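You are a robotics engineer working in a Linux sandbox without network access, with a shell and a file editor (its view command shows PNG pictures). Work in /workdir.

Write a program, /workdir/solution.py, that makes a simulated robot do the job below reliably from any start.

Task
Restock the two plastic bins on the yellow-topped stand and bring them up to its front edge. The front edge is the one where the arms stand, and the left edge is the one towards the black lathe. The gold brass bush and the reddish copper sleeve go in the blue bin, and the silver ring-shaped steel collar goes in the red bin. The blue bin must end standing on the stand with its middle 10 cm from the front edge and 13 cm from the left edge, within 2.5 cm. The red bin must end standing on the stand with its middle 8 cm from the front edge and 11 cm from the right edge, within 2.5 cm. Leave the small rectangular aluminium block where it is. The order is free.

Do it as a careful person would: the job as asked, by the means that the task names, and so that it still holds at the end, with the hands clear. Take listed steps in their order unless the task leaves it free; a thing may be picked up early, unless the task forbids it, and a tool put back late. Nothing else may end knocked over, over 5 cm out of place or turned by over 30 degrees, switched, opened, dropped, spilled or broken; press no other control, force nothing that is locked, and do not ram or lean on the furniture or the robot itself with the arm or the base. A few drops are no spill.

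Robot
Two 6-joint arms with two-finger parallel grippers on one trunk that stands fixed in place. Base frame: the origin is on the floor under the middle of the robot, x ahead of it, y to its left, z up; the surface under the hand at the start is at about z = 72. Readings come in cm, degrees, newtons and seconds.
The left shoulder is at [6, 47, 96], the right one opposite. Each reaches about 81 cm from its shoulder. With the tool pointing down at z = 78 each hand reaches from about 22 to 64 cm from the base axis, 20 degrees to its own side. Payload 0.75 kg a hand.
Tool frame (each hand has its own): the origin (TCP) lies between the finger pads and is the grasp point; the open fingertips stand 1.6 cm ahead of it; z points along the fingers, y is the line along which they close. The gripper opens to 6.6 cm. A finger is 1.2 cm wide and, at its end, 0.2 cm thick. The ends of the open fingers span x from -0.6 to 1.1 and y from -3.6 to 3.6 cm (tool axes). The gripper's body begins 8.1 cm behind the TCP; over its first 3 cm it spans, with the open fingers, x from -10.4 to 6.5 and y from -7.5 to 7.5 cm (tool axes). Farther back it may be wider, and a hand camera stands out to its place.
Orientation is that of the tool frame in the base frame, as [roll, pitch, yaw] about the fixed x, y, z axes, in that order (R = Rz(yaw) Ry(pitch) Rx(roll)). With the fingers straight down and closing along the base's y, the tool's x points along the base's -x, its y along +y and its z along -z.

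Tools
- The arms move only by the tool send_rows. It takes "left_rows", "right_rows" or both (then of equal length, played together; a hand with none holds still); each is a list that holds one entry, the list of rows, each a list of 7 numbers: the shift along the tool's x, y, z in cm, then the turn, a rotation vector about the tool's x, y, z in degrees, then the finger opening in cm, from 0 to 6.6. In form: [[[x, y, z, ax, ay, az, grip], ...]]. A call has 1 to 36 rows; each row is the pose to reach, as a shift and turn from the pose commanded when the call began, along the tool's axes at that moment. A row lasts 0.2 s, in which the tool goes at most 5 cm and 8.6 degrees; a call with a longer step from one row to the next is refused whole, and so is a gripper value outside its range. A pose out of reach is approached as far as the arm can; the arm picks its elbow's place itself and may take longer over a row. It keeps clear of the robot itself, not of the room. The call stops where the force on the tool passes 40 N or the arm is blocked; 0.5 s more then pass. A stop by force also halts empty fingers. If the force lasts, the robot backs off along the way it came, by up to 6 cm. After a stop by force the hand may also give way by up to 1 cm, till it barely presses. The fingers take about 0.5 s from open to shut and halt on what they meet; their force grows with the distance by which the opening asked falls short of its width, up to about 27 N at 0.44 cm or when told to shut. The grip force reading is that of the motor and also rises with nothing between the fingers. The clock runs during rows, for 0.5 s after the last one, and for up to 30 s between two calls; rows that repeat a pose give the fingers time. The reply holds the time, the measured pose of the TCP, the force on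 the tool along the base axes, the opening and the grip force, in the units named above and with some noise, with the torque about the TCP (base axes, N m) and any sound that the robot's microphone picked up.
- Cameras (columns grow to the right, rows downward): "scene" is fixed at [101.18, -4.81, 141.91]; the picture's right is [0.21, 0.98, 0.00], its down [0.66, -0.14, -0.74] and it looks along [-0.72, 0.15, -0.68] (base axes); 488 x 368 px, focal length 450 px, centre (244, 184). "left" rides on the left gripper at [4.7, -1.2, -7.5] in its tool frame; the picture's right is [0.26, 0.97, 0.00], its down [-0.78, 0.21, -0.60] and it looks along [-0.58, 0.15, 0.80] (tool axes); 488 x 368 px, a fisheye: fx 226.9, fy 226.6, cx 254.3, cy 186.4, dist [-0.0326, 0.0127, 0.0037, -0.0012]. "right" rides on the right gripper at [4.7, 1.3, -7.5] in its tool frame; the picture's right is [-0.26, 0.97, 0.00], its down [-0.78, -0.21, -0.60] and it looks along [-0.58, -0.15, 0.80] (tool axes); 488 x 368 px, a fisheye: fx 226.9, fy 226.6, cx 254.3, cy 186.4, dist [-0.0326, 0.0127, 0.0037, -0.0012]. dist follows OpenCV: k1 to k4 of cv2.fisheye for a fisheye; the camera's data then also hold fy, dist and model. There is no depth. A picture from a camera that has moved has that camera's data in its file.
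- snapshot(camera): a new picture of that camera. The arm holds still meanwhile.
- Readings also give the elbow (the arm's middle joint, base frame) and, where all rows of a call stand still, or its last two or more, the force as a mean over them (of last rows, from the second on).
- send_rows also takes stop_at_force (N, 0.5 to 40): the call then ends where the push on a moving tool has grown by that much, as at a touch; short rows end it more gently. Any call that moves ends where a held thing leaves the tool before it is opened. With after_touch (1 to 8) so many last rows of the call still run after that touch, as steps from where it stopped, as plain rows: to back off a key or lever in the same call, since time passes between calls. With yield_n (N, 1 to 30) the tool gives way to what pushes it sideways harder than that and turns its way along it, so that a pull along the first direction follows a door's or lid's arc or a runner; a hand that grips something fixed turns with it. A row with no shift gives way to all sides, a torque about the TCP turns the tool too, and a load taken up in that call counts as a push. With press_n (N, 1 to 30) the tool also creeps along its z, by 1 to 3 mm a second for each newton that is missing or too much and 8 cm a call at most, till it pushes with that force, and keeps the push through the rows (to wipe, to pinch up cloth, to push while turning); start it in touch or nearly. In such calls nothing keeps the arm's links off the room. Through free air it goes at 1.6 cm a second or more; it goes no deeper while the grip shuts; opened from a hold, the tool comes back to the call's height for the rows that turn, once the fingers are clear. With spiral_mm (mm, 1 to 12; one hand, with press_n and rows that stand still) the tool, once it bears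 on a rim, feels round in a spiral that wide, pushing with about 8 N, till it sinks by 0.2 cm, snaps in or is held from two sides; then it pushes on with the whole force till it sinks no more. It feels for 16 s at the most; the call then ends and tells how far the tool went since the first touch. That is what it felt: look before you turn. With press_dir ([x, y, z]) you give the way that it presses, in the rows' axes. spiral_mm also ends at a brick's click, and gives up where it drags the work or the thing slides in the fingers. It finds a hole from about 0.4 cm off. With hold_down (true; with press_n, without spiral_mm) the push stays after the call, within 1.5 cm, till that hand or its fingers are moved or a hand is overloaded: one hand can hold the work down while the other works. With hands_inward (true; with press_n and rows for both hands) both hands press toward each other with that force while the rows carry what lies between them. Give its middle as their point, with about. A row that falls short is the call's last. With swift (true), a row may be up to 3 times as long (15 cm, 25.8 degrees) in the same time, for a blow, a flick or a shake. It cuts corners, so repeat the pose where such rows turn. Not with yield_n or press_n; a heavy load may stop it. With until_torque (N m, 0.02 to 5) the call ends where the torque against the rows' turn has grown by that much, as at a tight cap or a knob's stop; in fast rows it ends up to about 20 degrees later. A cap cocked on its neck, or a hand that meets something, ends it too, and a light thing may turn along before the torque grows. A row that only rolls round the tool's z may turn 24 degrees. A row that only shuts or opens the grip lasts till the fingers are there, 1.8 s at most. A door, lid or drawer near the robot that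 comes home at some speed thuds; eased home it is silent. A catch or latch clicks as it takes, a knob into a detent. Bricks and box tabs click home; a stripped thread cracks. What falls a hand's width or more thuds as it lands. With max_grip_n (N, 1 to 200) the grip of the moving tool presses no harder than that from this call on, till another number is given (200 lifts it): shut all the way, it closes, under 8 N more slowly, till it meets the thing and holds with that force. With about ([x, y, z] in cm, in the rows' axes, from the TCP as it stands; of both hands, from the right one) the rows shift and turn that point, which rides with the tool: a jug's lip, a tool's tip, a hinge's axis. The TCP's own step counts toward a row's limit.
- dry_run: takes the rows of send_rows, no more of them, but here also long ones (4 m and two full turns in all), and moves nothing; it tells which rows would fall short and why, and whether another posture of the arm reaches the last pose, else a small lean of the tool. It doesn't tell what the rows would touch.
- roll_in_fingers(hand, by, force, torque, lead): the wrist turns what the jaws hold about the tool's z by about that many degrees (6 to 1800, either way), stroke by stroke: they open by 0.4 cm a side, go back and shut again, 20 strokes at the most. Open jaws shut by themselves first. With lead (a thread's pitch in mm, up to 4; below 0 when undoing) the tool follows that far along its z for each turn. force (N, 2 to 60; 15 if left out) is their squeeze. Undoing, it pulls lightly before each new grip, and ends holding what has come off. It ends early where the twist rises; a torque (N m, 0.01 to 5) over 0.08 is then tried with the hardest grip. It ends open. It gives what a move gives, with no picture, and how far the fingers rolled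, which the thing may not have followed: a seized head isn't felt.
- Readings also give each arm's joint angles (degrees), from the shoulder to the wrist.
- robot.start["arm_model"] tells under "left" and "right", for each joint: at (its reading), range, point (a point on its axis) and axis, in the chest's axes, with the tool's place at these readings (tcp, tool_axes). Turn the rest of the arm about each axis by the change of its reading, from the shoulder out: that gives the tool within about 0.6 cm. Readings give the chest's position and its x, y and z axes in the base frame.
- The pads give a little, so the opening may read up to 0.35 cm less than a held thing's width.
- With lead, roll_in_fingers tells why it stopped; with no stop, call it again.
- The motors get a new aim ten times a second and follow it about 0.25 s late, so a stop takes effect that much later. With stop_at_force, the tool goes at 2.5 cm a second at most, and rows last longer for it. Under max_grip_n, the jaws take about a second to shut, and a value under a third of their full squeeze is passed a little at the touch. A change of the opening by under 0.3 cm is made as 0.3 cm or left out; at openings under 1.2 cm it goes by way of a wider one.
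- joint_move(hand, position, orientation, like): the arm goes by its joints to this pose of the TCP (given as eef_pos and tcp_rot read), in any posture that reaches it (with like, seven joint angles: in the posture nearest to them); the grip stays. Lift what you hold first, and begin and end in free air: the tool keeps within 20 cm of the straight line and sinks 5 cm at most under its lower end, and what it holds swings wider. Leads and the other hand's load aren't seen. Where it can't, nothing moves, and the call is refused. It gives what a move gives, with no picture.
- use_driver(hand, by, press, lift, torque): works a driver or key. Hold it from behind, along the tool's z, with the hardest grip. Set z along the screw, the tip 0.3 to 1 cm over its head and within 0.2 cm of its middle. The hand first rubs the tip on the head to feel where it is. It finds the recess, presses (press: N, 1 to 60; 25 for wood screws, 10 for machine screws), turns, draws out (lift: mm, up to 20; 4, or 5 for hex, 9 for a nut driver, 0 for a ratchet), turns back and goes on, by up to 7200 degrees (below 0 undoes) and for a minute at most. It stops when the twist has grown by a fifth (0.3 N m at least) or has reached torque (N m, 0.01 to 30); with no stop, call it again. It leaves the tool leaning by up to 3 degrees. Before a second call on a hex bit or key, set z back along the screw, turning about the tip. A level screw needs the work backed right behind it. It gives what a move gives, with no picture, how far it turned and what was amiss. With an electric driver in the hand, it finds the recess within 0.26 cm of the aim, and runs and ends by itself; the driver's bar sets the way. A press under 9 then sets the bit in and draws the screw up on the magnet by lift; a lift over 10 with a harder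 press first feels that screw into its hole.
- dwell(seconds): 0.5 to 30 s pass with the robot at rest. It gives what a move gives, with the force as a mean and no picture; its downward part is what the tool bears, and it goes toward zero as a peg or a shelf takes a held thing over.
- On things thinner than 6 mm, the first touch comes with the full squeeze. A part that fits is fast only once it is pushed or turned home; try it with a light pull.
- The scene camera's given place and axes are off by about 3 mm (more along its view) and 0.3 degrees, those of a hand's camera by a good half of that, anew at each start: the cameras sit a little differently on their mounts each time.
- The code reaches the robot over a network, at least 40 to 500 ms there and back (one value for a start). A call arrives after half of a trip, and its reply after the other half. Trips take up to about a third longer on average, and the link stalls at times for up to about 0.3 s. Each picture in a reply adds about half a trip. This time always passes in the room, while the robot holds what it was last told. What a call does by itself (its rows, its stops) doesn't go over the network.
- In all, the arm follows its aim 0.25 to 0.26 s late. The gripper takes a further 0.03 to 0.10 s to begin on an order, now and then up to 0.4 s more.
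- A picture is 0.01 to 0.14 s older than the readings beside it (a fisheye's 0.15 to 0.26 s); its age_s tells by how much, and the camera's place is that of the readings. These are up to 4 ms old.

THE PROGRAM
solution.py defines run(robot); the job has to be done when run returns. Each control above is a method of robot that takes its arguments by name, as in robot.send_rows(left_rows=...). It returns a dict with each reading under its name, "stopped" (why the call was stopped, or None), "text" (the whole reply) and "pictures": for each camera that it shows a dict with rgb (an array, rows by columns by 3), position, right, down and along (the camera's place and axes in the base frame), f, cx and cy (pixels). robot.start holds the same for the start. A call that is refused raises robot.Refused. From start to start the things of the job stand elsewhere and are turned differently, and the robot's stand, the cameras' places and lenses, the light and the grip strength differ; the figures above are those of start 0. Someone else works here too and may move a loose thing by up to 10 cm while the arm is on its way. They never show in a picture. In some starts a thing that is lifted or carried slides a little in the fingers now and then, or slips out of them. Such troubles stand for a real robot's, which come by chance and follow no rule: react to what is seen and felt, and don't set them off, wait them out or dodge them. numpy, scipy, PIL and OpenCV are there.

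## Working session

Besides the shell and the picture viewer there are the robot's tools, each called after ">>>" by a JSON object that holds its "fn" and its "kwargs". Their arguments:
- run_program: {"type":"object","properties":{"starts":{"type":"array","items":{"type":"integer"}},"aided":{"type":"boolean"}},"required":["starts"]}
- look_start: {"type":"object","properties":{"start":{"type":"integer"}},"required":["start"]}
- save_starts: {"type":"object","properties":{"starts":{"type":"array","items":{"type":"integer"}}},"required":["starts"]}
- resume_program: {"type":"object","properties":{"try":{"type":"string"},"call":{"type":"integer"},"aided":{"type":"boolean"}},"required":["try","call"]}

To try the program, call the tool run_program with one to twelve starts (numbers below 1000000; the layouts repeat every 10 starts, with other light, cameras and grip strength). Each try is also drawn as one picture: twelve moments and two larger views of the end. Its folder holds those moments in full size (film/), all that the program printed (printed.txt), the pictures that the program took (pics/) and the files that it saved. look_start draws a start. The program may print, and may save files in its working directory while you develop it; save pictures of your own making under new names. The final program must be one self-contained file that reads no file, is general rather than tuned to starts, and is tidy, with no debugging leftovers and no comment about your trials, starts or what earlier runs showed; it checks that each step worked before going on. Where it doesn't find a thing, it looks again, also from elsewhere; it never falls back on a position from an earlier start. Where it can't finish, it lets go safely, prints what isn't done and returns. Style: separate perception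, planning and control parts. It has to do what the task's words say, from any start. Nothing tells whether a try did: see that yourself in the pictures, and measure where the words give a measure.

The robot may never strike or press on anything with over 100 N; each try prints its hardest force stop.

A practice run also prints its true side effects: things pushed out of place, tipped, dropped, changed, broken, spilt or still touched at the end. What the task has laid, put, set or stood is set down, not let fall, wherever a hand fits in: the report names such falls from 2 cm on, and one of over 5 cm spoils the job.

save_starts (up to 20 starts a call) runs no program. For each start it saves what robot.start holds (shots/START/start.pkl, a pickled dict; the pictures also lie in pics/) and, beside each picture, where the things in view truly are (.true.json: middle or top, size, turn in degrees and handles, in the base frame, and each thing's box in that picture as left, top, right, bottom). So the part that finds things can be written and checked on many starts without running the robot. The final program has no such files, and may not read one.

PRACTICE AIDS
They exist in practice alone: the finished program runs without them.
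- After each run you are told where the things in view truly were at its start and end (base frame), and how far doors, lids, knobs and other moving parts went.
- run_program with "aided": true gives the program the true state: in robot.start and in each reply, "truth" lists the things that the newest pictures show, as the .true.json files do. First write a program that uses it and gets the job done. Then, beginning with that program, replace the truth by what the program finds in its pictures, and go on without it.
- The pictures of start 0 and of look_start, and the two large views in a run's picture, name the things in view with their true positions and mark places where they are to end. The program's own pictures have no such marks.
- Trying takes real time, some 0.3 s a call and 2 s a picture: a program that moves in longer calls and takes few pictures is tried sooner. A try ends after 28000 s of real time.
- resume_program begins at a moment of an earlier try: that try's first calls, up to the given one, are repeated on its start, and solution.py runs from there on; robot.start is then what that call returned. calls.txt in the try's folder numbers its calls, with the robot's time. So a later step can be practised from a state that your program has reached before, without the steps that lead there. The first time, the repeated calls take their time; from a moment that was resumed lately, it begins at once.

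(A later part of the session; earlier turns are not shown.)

```bash
cd /workdir && ls -la . src dev runs && cat dev/build.sh && cat src/a_model.py
```

```text
.:
total 40
drwxr-xr-x  9 agent agent 4096 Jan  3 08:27 .
drwxr-xr-x 22 root  root  4096 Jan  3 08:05 ..
drwxr-xr-x  2 agent agent 4096 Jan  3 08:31 dev
drwxr-xr-x  2 agent agent 4096 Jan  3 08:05 pics
drwxr-xr-x  6 agent agent 4096 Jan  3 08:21 runs
drwxr-xr-x 22 agent agent 4096 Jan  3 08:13 shots
-rw-r--r--  1 agent agent 3675 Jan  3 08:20 solution.py
drwxr-xr-x  2 agent agent 4096 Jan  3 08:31 src
drwxr-xr-x  3 agent agent 4096 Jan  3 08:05 start0
drwxr-xr-x  2 agent agent 4096 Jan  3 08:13 v

dev:
total 92
drwxr-xr-x 2 agent agent  4096 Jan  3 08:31 .
drwxr-xr-x 9 agent agent  4096 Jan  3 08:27 ..
-rwxr-xr-x 1 agent agent   186 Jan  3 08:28 build.sh
-rw-r--r-- 1 agent agent  1882 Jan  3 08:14 exp_base.py
-rw-r--r-- 1 agent agent  3356 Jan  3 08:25 lib.py
-rw-r--r-- 1 agent agent   608 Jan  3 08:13 mont.py
-rw-r--r-- 1 agent agent 51219 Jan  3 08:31 sol.py
-rw-r--r-- 1 agent agent  1690 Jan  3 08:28 t1.py
-rw-r--r-- 1 agent agent   893 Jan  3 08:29 t2.py
-rw-r--r-- 1 agent agent  1996 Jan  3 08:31 t3.py
-rw-r--r-- 1 agent agent   805 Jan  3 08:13 tr.py

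runs:
total 24
drwxr-xr-x 6 agent agent 4096 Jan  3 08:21 .
drwxr-xr-x 9 agent agent 4096 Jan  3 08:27 ..
drwxr-xr-x 4 agent agent 4096 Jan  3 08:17 002_start10
drwxr-xr-x 4 agent agent 4096 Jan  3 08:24 003_start2
drwxr-xr-x 4 agent agent 4096 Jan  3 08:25 003_start22
drwxr-xr-x 4 agent agent 4096 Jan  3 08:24 003_start32

src:
total 64
drwxr-xr-x 2 agent agent  4096 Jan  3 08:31 .
drwxr-xr-x 9 agent agent  4096 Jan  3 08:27 ..
-rw-r--r-- 1 agent agent 10407 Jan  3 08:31 a_model.py
-rw-r--r-- 1 agent agent 16811 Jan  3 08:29 b_perception.py
-rw-r--r-- 1 agent agent 24001 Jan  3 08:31 c_planning.py
#!/bin/bash
cd /workdir; cat src/[a-e]_*.py > dev/sol.py
if [ "$1" = dbg ]; then cat dev/sol.py dev/dbg_tail.py > solution.py; fi
if [ "$1" = final ]; then cp dev/sol.py solution.py; fi
"""Restock the two bins on the yellow stand and bring them up to its front edge.

The program looks, plans one step, carries it out and looks again, until the
pictures show the job done. Lengths are in cm and angles in radians, in the
base frame, unless a name says otherwise.
"""
from dataclasses import dataclass, field, replace
from functools import lru_cache
from itertools import product

import cv2
import numpy as np
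from scipy import ndimage
from scipy.optimize import linear_sum_assignment
from scipy.sparse.csgraph import dijkstra
from scipy.spatial.transform import Rotation

# =============================================================================
# Shapes of the things and of the robot
# =============================================================================

DEG = np.pi / 180
UP = np.array([0.0, 0.0, 1.0])

TOP = 72.0                                  # height of the stand's top
STAND_SIZE = (40.0, 50.0, 2.2)
BIN_SIZES = {"blue": (16.0, 20.0, 8.0), "red": (12.0, 16.0, 7.0)}
WALL = 0.4                                  # thickness of a bin's walls and floor
BLOCK_SIZE = (3.8, 4.8, 2.0)
PART_SIZES = {                              # radius, radius of the bore, length
    "brass bush": (1.2, 0.62, 2.4),
    "copper sleeve": (1.1, 0.82, 3.2),
    "steel collar": (1.8, 0.68, 1.8),
}
HOMES = {"brass bush": "blue", "copper sleeve": "blue", "steel collar": "red"}
GOALS = {                                   # from the front edge, side (+1 is left), from that side
    "blue": (10.0, +1, 13.0),
    "red": (8.0, -1, 11.0),
}

SIDES = {"left": +1, "right": -1}
SHOULDERS = {hand: np.array([6.0, 47.0 * side, 96.0]) for hand, side in SIDES.items()}
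UPPER_ARM, FOREARM, HAND_LENGTH = 30.6, 30.0, 20.0
FULL_OPENING = 6.6
TIP = 1.65                                  # the fingertips, along the tool's z
PAD_MIDDLE = 0.3                            # the fingers' centre line, along the tool's x


def wrap(angle, period=2 * np.pi):
    return (angle + period / 2) % period - period / 2


def heading(yaw):
    return np.stack([np.cos(yaw), np.sin(yaw), np.zeros(np.shape(yaw))], axis=-1)


def about_z(yaw):
    return np.column_stack([heading(yaw), heading(yaw + np.pi / 2), UP])


def unit(vectors):
    return vectors / (np.linalg.norm(vectors, axis=-1, keepdims=True) + 1e-12)


def grid(xs, ys, z=0.0):
    """Points on a level plane, indexed [x, y]."""
    x, y = np.meshgrid(xs, ys, indexing="ij")
    return np.stack([x, y, np.full(x.shape, z)], axis=-1)


def span(half, step):
    """Values from about -half to half, zero among them."""
    count = int(half / step + 1e-6)
    return np.arange(-count, count + 1) * step


@dataclass(frozen=True, eq=False)
class Frame:
    """A rigid pose: an origin, and axes as columns."""
    origin: np.ndarray = field(default_factory=lambda: np.zeros(3))
    axes: np.ndarray = field(default_factory=lambda: np.eye(3))

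    def to_world(self, points):
        return np.asarray(points) @ self.axes.T + self.origin

    def to_local(self, points):
        return (np.asarray(points) - self.origin) @ self.axes

    def __matmul__(self, other):
        return Frame(self.to_world(other.origin), self.axes @ other.axes)

    def inverse(self):
        return Frame(-self.origin @ self.axes, self.axes.T)

    def nudged(self, change):
        """Shifted by change[:3] and turned in place by the rotation vector change[3:]."""
        turn = Rotation.from_rotvec(change[3:]).as_matrix()
        return Frame(self.origin + change[:3], turn @ self.axes)

    def change_to(self, other):
        turn = Rotation.from_matrix(other.axes @ self.axes.T).as_rotvec()
        return np.concatenate([other.origin - self.origin, turn])


@dataclass(frozen=True, eq=False)
class Box:
    """An upright box; foot is the middle of its underside."""
    name: str
    size: tuple
    foot: np.ndarray
    yaw: float = 0.0

    @property
    def half(self):
        return np.array(self.size) / 2

    @property
    def top(self):
        return self.foot[2] + self.size[2]

    @property
    def frame(self):
        return Frame(self.foot + UP * self.size[2] / 2, about_z(self.yaw))

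    def gap(self, points):
        """Level distance from the footprint, negative inside it."""
        out = np.abs(self.frame.to_local(points)[..., :2]) - self.half[:2]
        return np.linalg.norm(np.maximum(out, 0), axis=-1) + np.minimum(out.max(axis=-1), 0)

    def walls_hide(self, eye, points):
        """Whether the line of sight to each point passes through a side of the box."""
        start = self.frame.to_local(eye)
        ray = self.frame.to_local(points) - start + 1e-9
        hidden = np.zeros(ray.shape[:-1], bool)
        for half in (self.half[:2], self.half[:2] - WALL):
            low, high = (-half - start[:2]) / ray[..., :2], (half - start[:2]) / ray[..., :2]
            enter, leave = np.minimum(low, high).max(axis=-1), np.maximum(low, high).min(axis=-1)
            for t in (enter, leave):
                below_rim = start[2] + t * ray[..., 2] < self.half[2]
                hidden |= (enter < leave) & (t > 0) & (t < 1) & below_rim
        return hidden

    def outline(self, eye, step, silhouette_only=False):
        """Points on the edges that show from eye, with tangents and outward directions."""
        frame, half, basis = self.frame, self.half, np.eye(3)
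        local_eye = frame.to_local(eye)
        rows = []
        for along, sign_a, sign_b in product(range(3), (-1, 1), (-1, 1)):
            a, b = (along + 1) % 3, (along + 2) % 3
            faces = int(sign_a * local_eye[a] > half[a]) + int(sign_b * local_eye[b] > half[b])
            if faces == 1 or (faces == 2 and not silhouette_only):
                out = sign_a * basis[a] + sign_b * basis[b]
                rows += [(out * half + t * basis[along], basis[along], out)
                         for t in span(half[along] - 0.3, step)]
        points, tangents, outward = np.array(rows).reshape(-1, 3, 3).transpose(1, 0, 2)
        return frame.to_world(points), tangents @ frame.axes.T, outward @ frame.axes.T


@dataclass(frozen=True, eq=False)
class Part:
    """A short tube, on end or lying along yaw; foot is the point under its middle."""
    name: str
    foot: np.ndarray
    yaw: float = 0.0
    lying: bool = False

    @property
    def radius(self):
        return PART_SIZES[self.name][0]

    @property
    def length(self):
        return PART_SIZES[self.name][2]

    @property
    def top(self):
        return self.foot[2] + (2 * self.radius if self.lying else self.length)

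    @property
    def frame(self):
        """At the middle, with z along the bore."""
        axes = about_z(self.yaw)
        middle = self.foot + UP * (self.top - self.foot[2]) / 2
        return Frame(middle, axes[:, [1, 2, 0]] if self.lying else axes)

    def gap(self, points):
        """Level distance from the footprint, negative inside it."""
        if self.lying:
            return Box(self.name, (self.length, 2 * self.radius, 0), self.foot, self.yaw).gap(points)
        return np.linalg.norm((points - self.foot)[..., :2], axis=-1) - self.radius

    def outline(self, eye, step):
        """Points on the rims and flanks that show from eye, with tangents and outward directions."""
        radius, bore, length = PART_SIZES[self.name]
        frame = self.frame
        local_eye = frame.to_local(eye)
        facing = np.arctan2(local_eye[1], local_eye[0])
        graze = np.arccos(min(1.0, radius / (np.hypot(*local_eye[:2]) + 1e-9)))
        rows = []
        for end, ring in product((-1, 1), (radius, bore)):
            angles = np.linspace(-np.pi, np.pi, int(2 * np.pi * ring / step), endpoint=False)
            if end * local_eye[2] < length / 2:
                angles = angles[(np.abs(angles) < graze) & (ring == radius)]
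            out = heading(facing + angles)
            rows.append([ring * out + UP * end * length / 2, heading(facing + angles + np.pi / 2), out])
        for angle in (facing - graze, facing + graze) if graze > 0 else ():
            flank = radius * heading(angle) + UP * span(length / 2 - 0.2, step)[:, None]
            rows.append(np.broadcast_arrays(flank, UP, heading(angle)))
        points, tangents, outward = np.concatenate(rows, axis=1)
        return frame.to_world(points), tangents @ frame.axes.T, outward @ frame.axes.T


PLATFORM = Box("platform", (45.0, 120.0, 6.0), np.array([-5.0, 0.0, 77.4]))   # the arms stand on it


@dataclass
class World:
    """Where the things were last seen."""
    stand: Box = None
    block: Box = None
    bins: dict = field(default_factory=dict)
    parts: dict = field(default_factory=dict)

    def bin_at(self, point):
        return next((name for name, box in self.bins.items() if box.gap(point) < 0), None)

    def is_stocked(self, name):
        return name in self.parts and self.bin_at(self.parts[name].foot) == HOMES[name]

    def goal(self, colour):
        from_front, side, from_side = GOALS[colour]
        half = self.stand.half
        return self.stand.frame.to_world([from_front - half[0], side * (half[1] - from_side), half[2]])

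    def miss(self, colour):
        return np.linalg.norm((self.bins[colour].foot - self.goal(colour))[:2])


def block_of_points(xs, ys, zs):
    return np.array(list(product(xs, ys, zs)), float)


@lru_cache
def gripper_pieces(opening):
    """The gripper as convex sets of points in the tool frame: finger slices, rail and cameras."""
    levels = (TIP, 0.5, -1.0, -2.3, -3.6, -5.0, -6.2, -7.2, -8.1)
    pieces = []
    for side in (-1, 1):
        slices = []
        for z in levels:
            across = np.array([-1.0, 0.0, 1.0])
            pad = across * np.interp(z, (-5.2, TIP), (2.7, 0.5))
            back = across * np.interp(z, (-5.2, -3.6, TIP), (2.7, 1.8, 0.5))
            thickness = np.interp(z, (-4.5, TIP), (2.3, 0.2))
            slices.append(np.vstack([
                block_of_points(PAD_MIDDLE + pad, [side * opening / 2], [z]),
                block_of_points(PAD_MIDDLE + back, [side * (opening / 2 + thickness)], [z])]))
        pieces += [np.vstack(pair) for pair in zip(slices, slices[1:])]
    pieces += [block_of_points((-2.5, 0.3, 3.1), (y - 1.5, y + 1.5), (-8.1, -11)) for y in span(6, 3)]
    pieces.append(block_of_points((-10.4, -7.5, -4.5), (-2.4, 2.4), (-8.1, -13.5)))
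    pieces.append(block_of_points((4.3, 6.5), (-2.2, 2.2), (-7.2, -9.5)))
    return pieces
```

```bash
cd /workdir && cat src/b_perception.py
```

```text
# =============================================================================
# Perception
# =============================================================================

FISHEYE_RADIUS = 240                        # px; outside this circle the picture is black
SCENE_DOUBT = np.array([0.4] * 3 + [0.35 * DEG] * 3)
HAND_DOUBT = np.array([0.5] * 3 + [2.5 * DEG] * 3)
BOX_DOUBT = np.array([3.0, 3.0, 10 * DEG])
COLOUR_LEVEL = 0.5                          # a colour map passes this on its own thing
FAINT_EDGE = 0.15
LYING_HANDICAP = 0.03
EDGE_SEARCHES = ((0.13, 1.5), (0.08, 1.0), (0.05, 0.6), (0.03, 0.3), (0.02, 0.1), (0.02, 0.1))


def camera_frame(picture):
    u, _, vt = np.linalg.svd(np.column_stack([picture["right"], picture["down"], picture["along"]]))
    return Frame(np.array(picture["position"], float), u @ vt)


def colour_cast(picture):
    """The tint of the greys in a picture."""
    rgb = cv2.GaussianBlur(np.asarray(picture["rgb"], np.float32), (0, 0), 1.0)
    low, high = rgb.min(axis=-1), rgb.max(axis=-1)
    greys = rgb[(low > 25) & (high < 230) & (low > 0.68 * high)]
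    if len(greys) < 500:
        return np.ones(3, np.float32)
    return np.median(greys / greys.mean(axis=-1, keepdims=True), axis=0)


def sample(image, pixels):
    """Bilinear samples of an image at (column, row) positions; zero outside it."""
    flat = (pixels.reshape(-1, 2) - 0.5).astype(np.float32)
    sheet = np.zeros((len(flat) // 512 + 1, 512, 2), np.float32)
    sheet.reshape(-1, 2)[:len(flat)] = np.clip(flat, -10, 5000)
    values = cv2.remap(image, sheet, None, cv2.INTER_LINEAR).reshape(-1, *image.shape[2:])
    return values[:len(flat)].reshape(pixels.shape[:-1] + image.shape[2:])


class View:
    """One picture, with its camera, colour maps, edges, and the pixels that the robot leaves open."""

    def __init__(self, picture, cast, robot_pieces):
        self.frame = camera_frame(picture)
        self.focal = np.array([picture["f"], picture.get("fy", picture["f"])])
        self.centre = np.array([picture["cx"], picture["cy"]])
        self.fisheye = picture["dist"] if picture.get("model") == "fisheye" else None
        self.doubt = SCENE_DOUBT if self.fisheye is None else HAND_DOUBT
        self.rgb = (np.asarray(picture["rgb"]) / cast).astype(np.float32)
        self.open = self._open_pixels(robot_pieces)
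        self.maps = self._colour_maps()
        self._edges = {}

    def _open_pixels(self, robot_pieces):
        mask = np.full(self.rgb.shape[:2], self.fisheye is None, np.uint8)
        cv2.circle(mask, tuple(int(c) for c in self.centre), FISHEYE_RADIUS, 1, -1)
        for piece in robot_pieces:
            ahead = piece[self.frame.to_local(piece)[:, 2] > 0.2]
            if len(ahead) > 2:
                cv2.fillConvexPoly(mask, cv2.convexHull(self.project(ahead).astype(np.int32)), 0)
        return cv2.erode(mask, np.ones((7, 7), np.uint8), borderValue=0).astype(np.float32)

    def _colour_maps(self):
        r, g, b = cv2.split(cv2.GaussianBlur(self.rgb, (0, 0), 0.7))
        maps = {"blue": (b - np.maximum(r, g)) / (b + 20) / 0.22,
                "red": (r - np.maximum(g, b) - np.abs(g - b)) / (r + 20) / 0.5,
                "stand": (np.minimum(r, g) - b) / (np.maximum(r, g) + 150) / 0.14}
        return {name: np.clip(level, 0, 1) for name, level in maps.items()}

    def project(self, points):
        local = self.frame.to_local(points)
        if self.fisheye is None:
            return local[..., :2] / np.maximum(local[..., 2:], 0.1) * self.focal + self.centre
        off_axis = np.hypot(local[..., 0], local[..., 1]) + 1e-9
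        angle = np.arctan2(off_axis, local[..., 2])
        bent = angle * np.polyval([*self.fisheye[::-1], 1.0], angle ** 2)
        return local[..., :2] * (bent / off_axis)[..., None] * self.focal + self.centre

    def scale(self, points):
        """Pixels per cm at these points."""
        return self.focal[0] / np.linalg.norm(points - self.frame.origin, axis=-1)

    def normals(self, points, tangents, outward):
        """Unit normals of an outline in the picture, pointing outward."""
        pixels = self.project(points)
        normals = unit(self.project(points + 0.01 * tangents) - pixels)[:, ::-1] * [1, -1]
        away = self.project(points + 0.01 * outward) - pixels
        return normals * np.where(np.sum(normals * away, axis=-1) < 0, -1, 1)[:, None]

    def sees(self, points, bins):
        seen = sample(self.open, self.project(points)) > 0.99
        for box in bins:
            seen &= ~box.walls_hide(self.frame.origin, points)
        return seen

    def edges(self, blur):
        """Per pixel, the edge's clearness from 0 to 1 as a vector at twice its normal's angle."""
        if blur not in self._edges:
            r, g, b = cv2.split(cv2.GaussianBlur(np.sqrt(self.rgb + 10), (0, 0), blur))
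            image = cv2.merge([(r + g + b) / 3, 1.2 * (r - g), 1.2 * ((r + g) / 2 - b)])
            gx = cv2.Scharr(image, -1, 1, 0, scale=blur / 32)
            gy = cv2.Scharr(image, -1, 0, 1, scale=blur / 32)
            energy = (gx * gx + gy * gy).sum(axis=-1) + 1e-9
            doubled = np.dstack([(gx * gx - gy * gy).sum(axis=-1), (2 * gx * gy).sum(axis=-1)])
            width = 2 * int(1.3 * blur + 0.5) + 1
            crest = cv2.dilate(energy, cv2.getStructuringElement(cv2.MORPH_ELLIPSE, (width, width)))
            self._edges[blur] = doubled / (crest + FAINT_EDGE ** 2)[..., None]
        return self._edges[blur]


# ---- The stand and the bins -------------------------------------------------

def colour_evidence(view, name, points):
    """Per point: +1 where the picture has the colour, -1 where not, 0 where it can't tell."""
    pixels = view.project(points)
    known = sample(view.open, pixels) > 0.99
    for other in BIN_SIZES.keys() - {name}:
        known &= sample(view.maps[other], pixels) < COLOUR_LEVEL
    return known * np.clip(4 * (sample(view.maps[name], pixels) - 0.4), -1, 1)


def locate_box(views, name, size, foot_z, yaws, expected=None):
    """Coarse pose of a coloured box: the footprint that its colour fills best in all views."""
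    step = 0.5
    cells = grid(np.arange(5, 90, step), np.arange(-55, 55, step), foot_z)
    evidence = np.zeros(cells.shape[:2], np.float32)
    for view in views:
        layers = np.array([colour_evidence(view, name, cells + UP * share * size[2])
                           for share in (0.1, 0.5, 0.9)])
        evidence += np.where(layers.min(axis=0) < 0, layers.min(axis=0), layers.mean(axis=0))
    reach = span(np.hypot(*size[:2]) / 2 + 1, step)
    best_fill, best = 0.15, None
    for yaw in yaws:
        inside = np.clip(0.5 - Box(name, size, np.zeros(3), yaw).gap(grid(reach, reach)) / step, 0, 1)
        fill = cv2.filter2D(evidence, -1, inside / inside.sum(), borderType=cv2.BORDER_CONSTANT)
        if expected is not None:
            drift = np.linalg.norm(cells - expected.foot, axis=-1) + 10 * abs(wrap(yaw - expected.yaw, np.pi))
            fill = fill - 0.01 * np.minimum(drift, 10)
        index = np.unravel_index(fill.argmax(), fill.shape)
        if fill[index] > best_fill:
            best_fill, best = fill[index], Box(name, size, cells[index], yaw)
    return best


def match_silhouette(view, box, bins, angle, distance):
    """Searches across a box's silhouette, as far as angle and distance say, for its colour's end.

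    Returns the matched points in the box's frame, their normals and the pixels found.
    """
    others = [other for other in bins if other.name != box.name]
    points, tangents, outward = box.outline(view.frame.origin, max(box.size) / 30, silhouette_only=True)
    normals = view.normals(points, tangents, outward)
    pitch = (angle * view.focal[0] + distance * view.scale(points)) / 20
    across = np.arange(-24, 25)
    pixels = view.project(points)
    lines = pixels[:, None] + normals[:, None] * (pitch[:, None] * across)[..., None]
    usable = sample(view.open, lines) > 0.99
    if box.name == "stand":
        for colour in BIN_SIZES:
            usable &= sample(view.maps[colour], lines) < COLOUR_LEVEL
    kernel = np.array([1, 2, 3, 2, 0, -2, -3, -2, -1]) / 8
    drop = ndimage.correlate1d(sample(view.maps[box.name], lines), kernel, axis=1)
    drop *= ndimage.minimum_filter1d(usable, 11, axis=1, mode="constant")
    peak = np.clip((drop * (1 - 0.4 * (across / 20) ** 2)).argmax(axis=1), 1, len(across) - 2)
    before, at, after = (drop[np.arange(len(peak)), peak + k] for k in (-1, 0, 1))
    offset = across[peak] + np.clip((after - before) / (4 * at - 2 * before - 2 * after + 1e-6), -1, 1)
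    good = view.sees(points, others) & (np.minimum(before, after) > 0.13)
    found = pixels + normals * (pitch * offset)[:, None]
    return box.frame.to_local(points[good]), normals[good], found[good], pitch[good]


def align(views, boxes, movable):
    """Fits the views' cameras (in place) and the movable boxes to the silhouettes; returns the boxes."""
    boxes = dict(boxes)
    cameras, origins = [view.frame for view in views], {name: boxes[name] for name in movable}
    doubt = np.concatenate([view.doubt for view in views] + [BOX_DOUBT] * len(movable))
    slots = {name: 6 * len(views) + 3 * k + np.arange(3) for k, name in enumerate(movable)}

    def apply(change):
        for k, view in enumerate(views):
            view.frame = cameras[k].nudged(change[6 * k:6 * k + 6])
        for name, box in origins.items():
            dx, dy, turn = change[slots[name]]
            boxes[name] = replace(box, foot=box.foot + [dx, dy, 0], yaw=box.yaw + turn)

    def misfit(change, matches):
        apply(change)
        return np.concatenate([
            np.sum((view.project(boxes[name].frame.to_world(local)) - found) * normals, axis=1) / pitch
            for view, name, (local, normals, found, pitch) in matches])

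    change = np.zeros(len(doubt))
    for angle, distance in EDGE_SEARCHES:
        bins = [box for name, box in boxes.items() if name in BIN_SIZES]
        matches = [(view, name, match_silhouette(view, box, bins, angle, distance))
                   for view in views for name, box in boxes.items()]
        residual = misfit(change, matches)
        slopes = np.column_stack([(misfit(change + 0.01 * probe, matches) - residual) / 0.01
                                  for probe in np.diag(doubt)])
        update = np.zeros(len(doubt))
        for width in (12, 6, 3, 2, 2):
            weights = 0.05 / (1 + ((residual + slopes @ update) / width) ** 2) ** 2
            update = -np.linalg.solve(slopes.T * weights @ slopes + np.eye(len(doubt)),
                                      slopes.T * weights @ residual + change / doubt)
        change += update * doubt
        apply(change)
    return boxes


def find_stand(views):
    stand = locate_box(views, "stand", STAND_SIZE, TOP - STAND_SIZE[2], span(20 * DEG, 4 * DEG))
    if stand is None:
        return None
    boxes = {"stand": stand, **locate_bins(views, {})}
    return align(views, boxes, list(boxes))["stand"]


def locate_bins(views, expected):
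    found = {colour: locate_box(views, colour, size, TOP, span(90 * DEG, 6 * DEG), expected.get(colour))
             for colour, size in BIN_SIZES.items()}
    return {colour: box for colour, box in found.items() if box is not None}


def find_bins(views, world):
    """The bins that the views show. The views' cameras are trued against the stand on the way."""
    bins = locate_bins(views, world.bins)
    boxes = align(views, {"stand": world.stand, **bins}, list(bins))
    return {colour: boxes[colour] for colour in bins}


# ---- The parts and the block ------------------------------------------------

class OutlineJudge:
    """Tells how well a small thing's outline lies on the edges that one view shows."""

    def __init__(self, view, world):
        self.view, self.bins = view, list(world.bins.values())
        floors = [replace(box, size=(box.size[0] - 2 * WALL, box.size[1] - 2 * WALL, WALL))
                  for box in self.bins]
        self.free = view.open.copy()
        for box in [world.stand, *self.bins, *floors]:
            points = box.outline(view.frame.origin, 0.2)[0]
            points = points[view.sees(points + 0.3 * unit(view.frame.origin - points), self.bins)]
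            for pixel, scale in zip(view.project(points).astype(int), view.scale(points)):
                cv2.circle(self.free, pixel.tolist(), int(2 + 0.15 * scale), 0, -1)

    def edges_near(self, point):
        scale = self.view.scale(point)
        return self.view.edges(0.7 if scale < 9 else 1.1 if scale < 16 else 1.7)

    def shows(self, points):
        return self.view.sees(points, self.bins) & (sample(self.free, self.view.project(points)) > 0.5)

    def unrest(self, cells, spread):
        """How much edges of all directions gather round each cell, and how well it is seen."""
        shown = self.shows(cells).astype(np.float32)
        below = np.append(self.view.frame.origin[:2], TOP)
        edges = sample(self.edges_near(below), self.view.project(cells)) * shown[..., None]
        strength = cv2.GaussianBlur(np.linalg.norm(edges, axis=-1), (0, 0), spread)
        one_way = np.linalg.norm(cv2.GaussianBlur(edges, (0, 0), spread), axis=-1)
        return strength - one_way, cv2.GaussianBlur(shown, (0, 0), spread)

    def match(self, thing, shifts):
        """For each shift of the thing, the matched share of its outline; and the share in view."""
        view = self.view
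        points, tangents, outward = thing.outline(view.frame.origin, 0.25)
        seen = view.sees(points, self.bins)
        if not seen.any():
            return np.zeros(shifts.shape[:-1]), np.zeros(shifts.shape[:-1])
        points = points[seen]
        nx, ny = view.normals(points, tangents[seen], outward[seen]).T
        pixels = view.project(points)
        slopes = np.array([view.project(points + 0.1 * axis) - pixels for axis in np.eye(3)]) / 0.1
        moved = (pixels + np.tensordot(shifts, slopes, axes=1)).astype(np.float32)
        edges, free = sample(self.edges_near(thing.foot), moved), sample(self.free, moved)
        agreement = edges[..., 0] * (nx * nx - ny * ny) + edges[..., 1] * 2 * nx * ny
        return (agreement * free).sum(axis=-1) / len(seen), free.sum(axis=-1) / len(seen)


def settle(judges, thing, reach, step, rise=0.0):
    """Shifts a thing, by reach sideways and rise upward at most, to its best match; returns (score, thing)."""
    shifts = np.stack([grid(span(reach, step), span(reach, step), z) for z in span(rise, step)])
    matched, seen, heaviest = 0.0, 0.0, 0.0
    for judge in judges:
        weight = judge.view.scale(thing.foot)
        match, share = judge.match(thing, shifts)
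        matched, seen, heaviest = matched + weight * match, seen + weight * share, max(heaviest, weight)
    scores = matched / (seen + 0.25 * heaviest)
    best = np.unravel_index(scores.argmax(), scores.shape)
    return scores[best], replace(thing, foot=thing.foot + shifts[best])


def best_fit(judges, name, foot, reach):
    """The best pose of the named small thing near foot, as (score, thing)."""
    yaws = np.arange(8) * np.pi / 8
    if name == "block":
        kinds = [[Box(name, BLOCK_SIZE, foot, yaw) for yaw in yaws]]
    else:
        kinds = [[Part(name, foot)], [Part(name, foot, yaw, lying=True) for yaw in yaws]]
    fits = []
    for guesses, handicap in zip(kinds, (0.0, LYING_HANDICAP)):
        _, thing = max((settle(judges, guess, reach, 0.2) for guess in guesses), key=lambda fit: fit[0])
        for turn in span(10 * DEG, 5 * DEG) if len(guesses) > 1 else [0.0]:
            score, tuned = settle(judges, replace(thing, yaw=thing.yaw + turn), 0.3, 0.06)
            fits.append((score - handicap, tuned))
    return max(fits, key=lambda fit: fit[0])


def resting_height(world, point):
    return TOP + (WALL if world.bin_at(point) else 0.0)


def likely_spots(judges, world):
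    """Places on the stand and in the bins where something small seems to be."""
    step = 0.25
    half = world.stand.half
    cells = world.stand.frame.to_world(grid(span(half[0] + 2, step), span(half[1] + 2, step), half[2] + 2))
    unrest, shown = np.sum([judge.unrest(cells, 1.2 / step) for judge in judges], axis=0)
    unrest /= shown + 0.3
    peaks = (unrest == ndimage.maximum_filter(unrest, int(2.5 / step))) & (unrest > 0.02)
    spots = cells[peaks][np.argsort(-unrest[peaks])[:8]]
    return [np.append(spot[:2], resting_height(world, spot)) for spot in spots]


def find_small_things(views, world):
    """The parts and the block that the views show, by name, as (score, thing)."""
    judges = [OutlineJudge(view, world) for view in views]
    names = [*PART_SIZES, "block"]
    fits = [[best_fit(judges, name, spot, 2.0) for name in names] for spot in likely_spots(judges, world)]
    return fits
```

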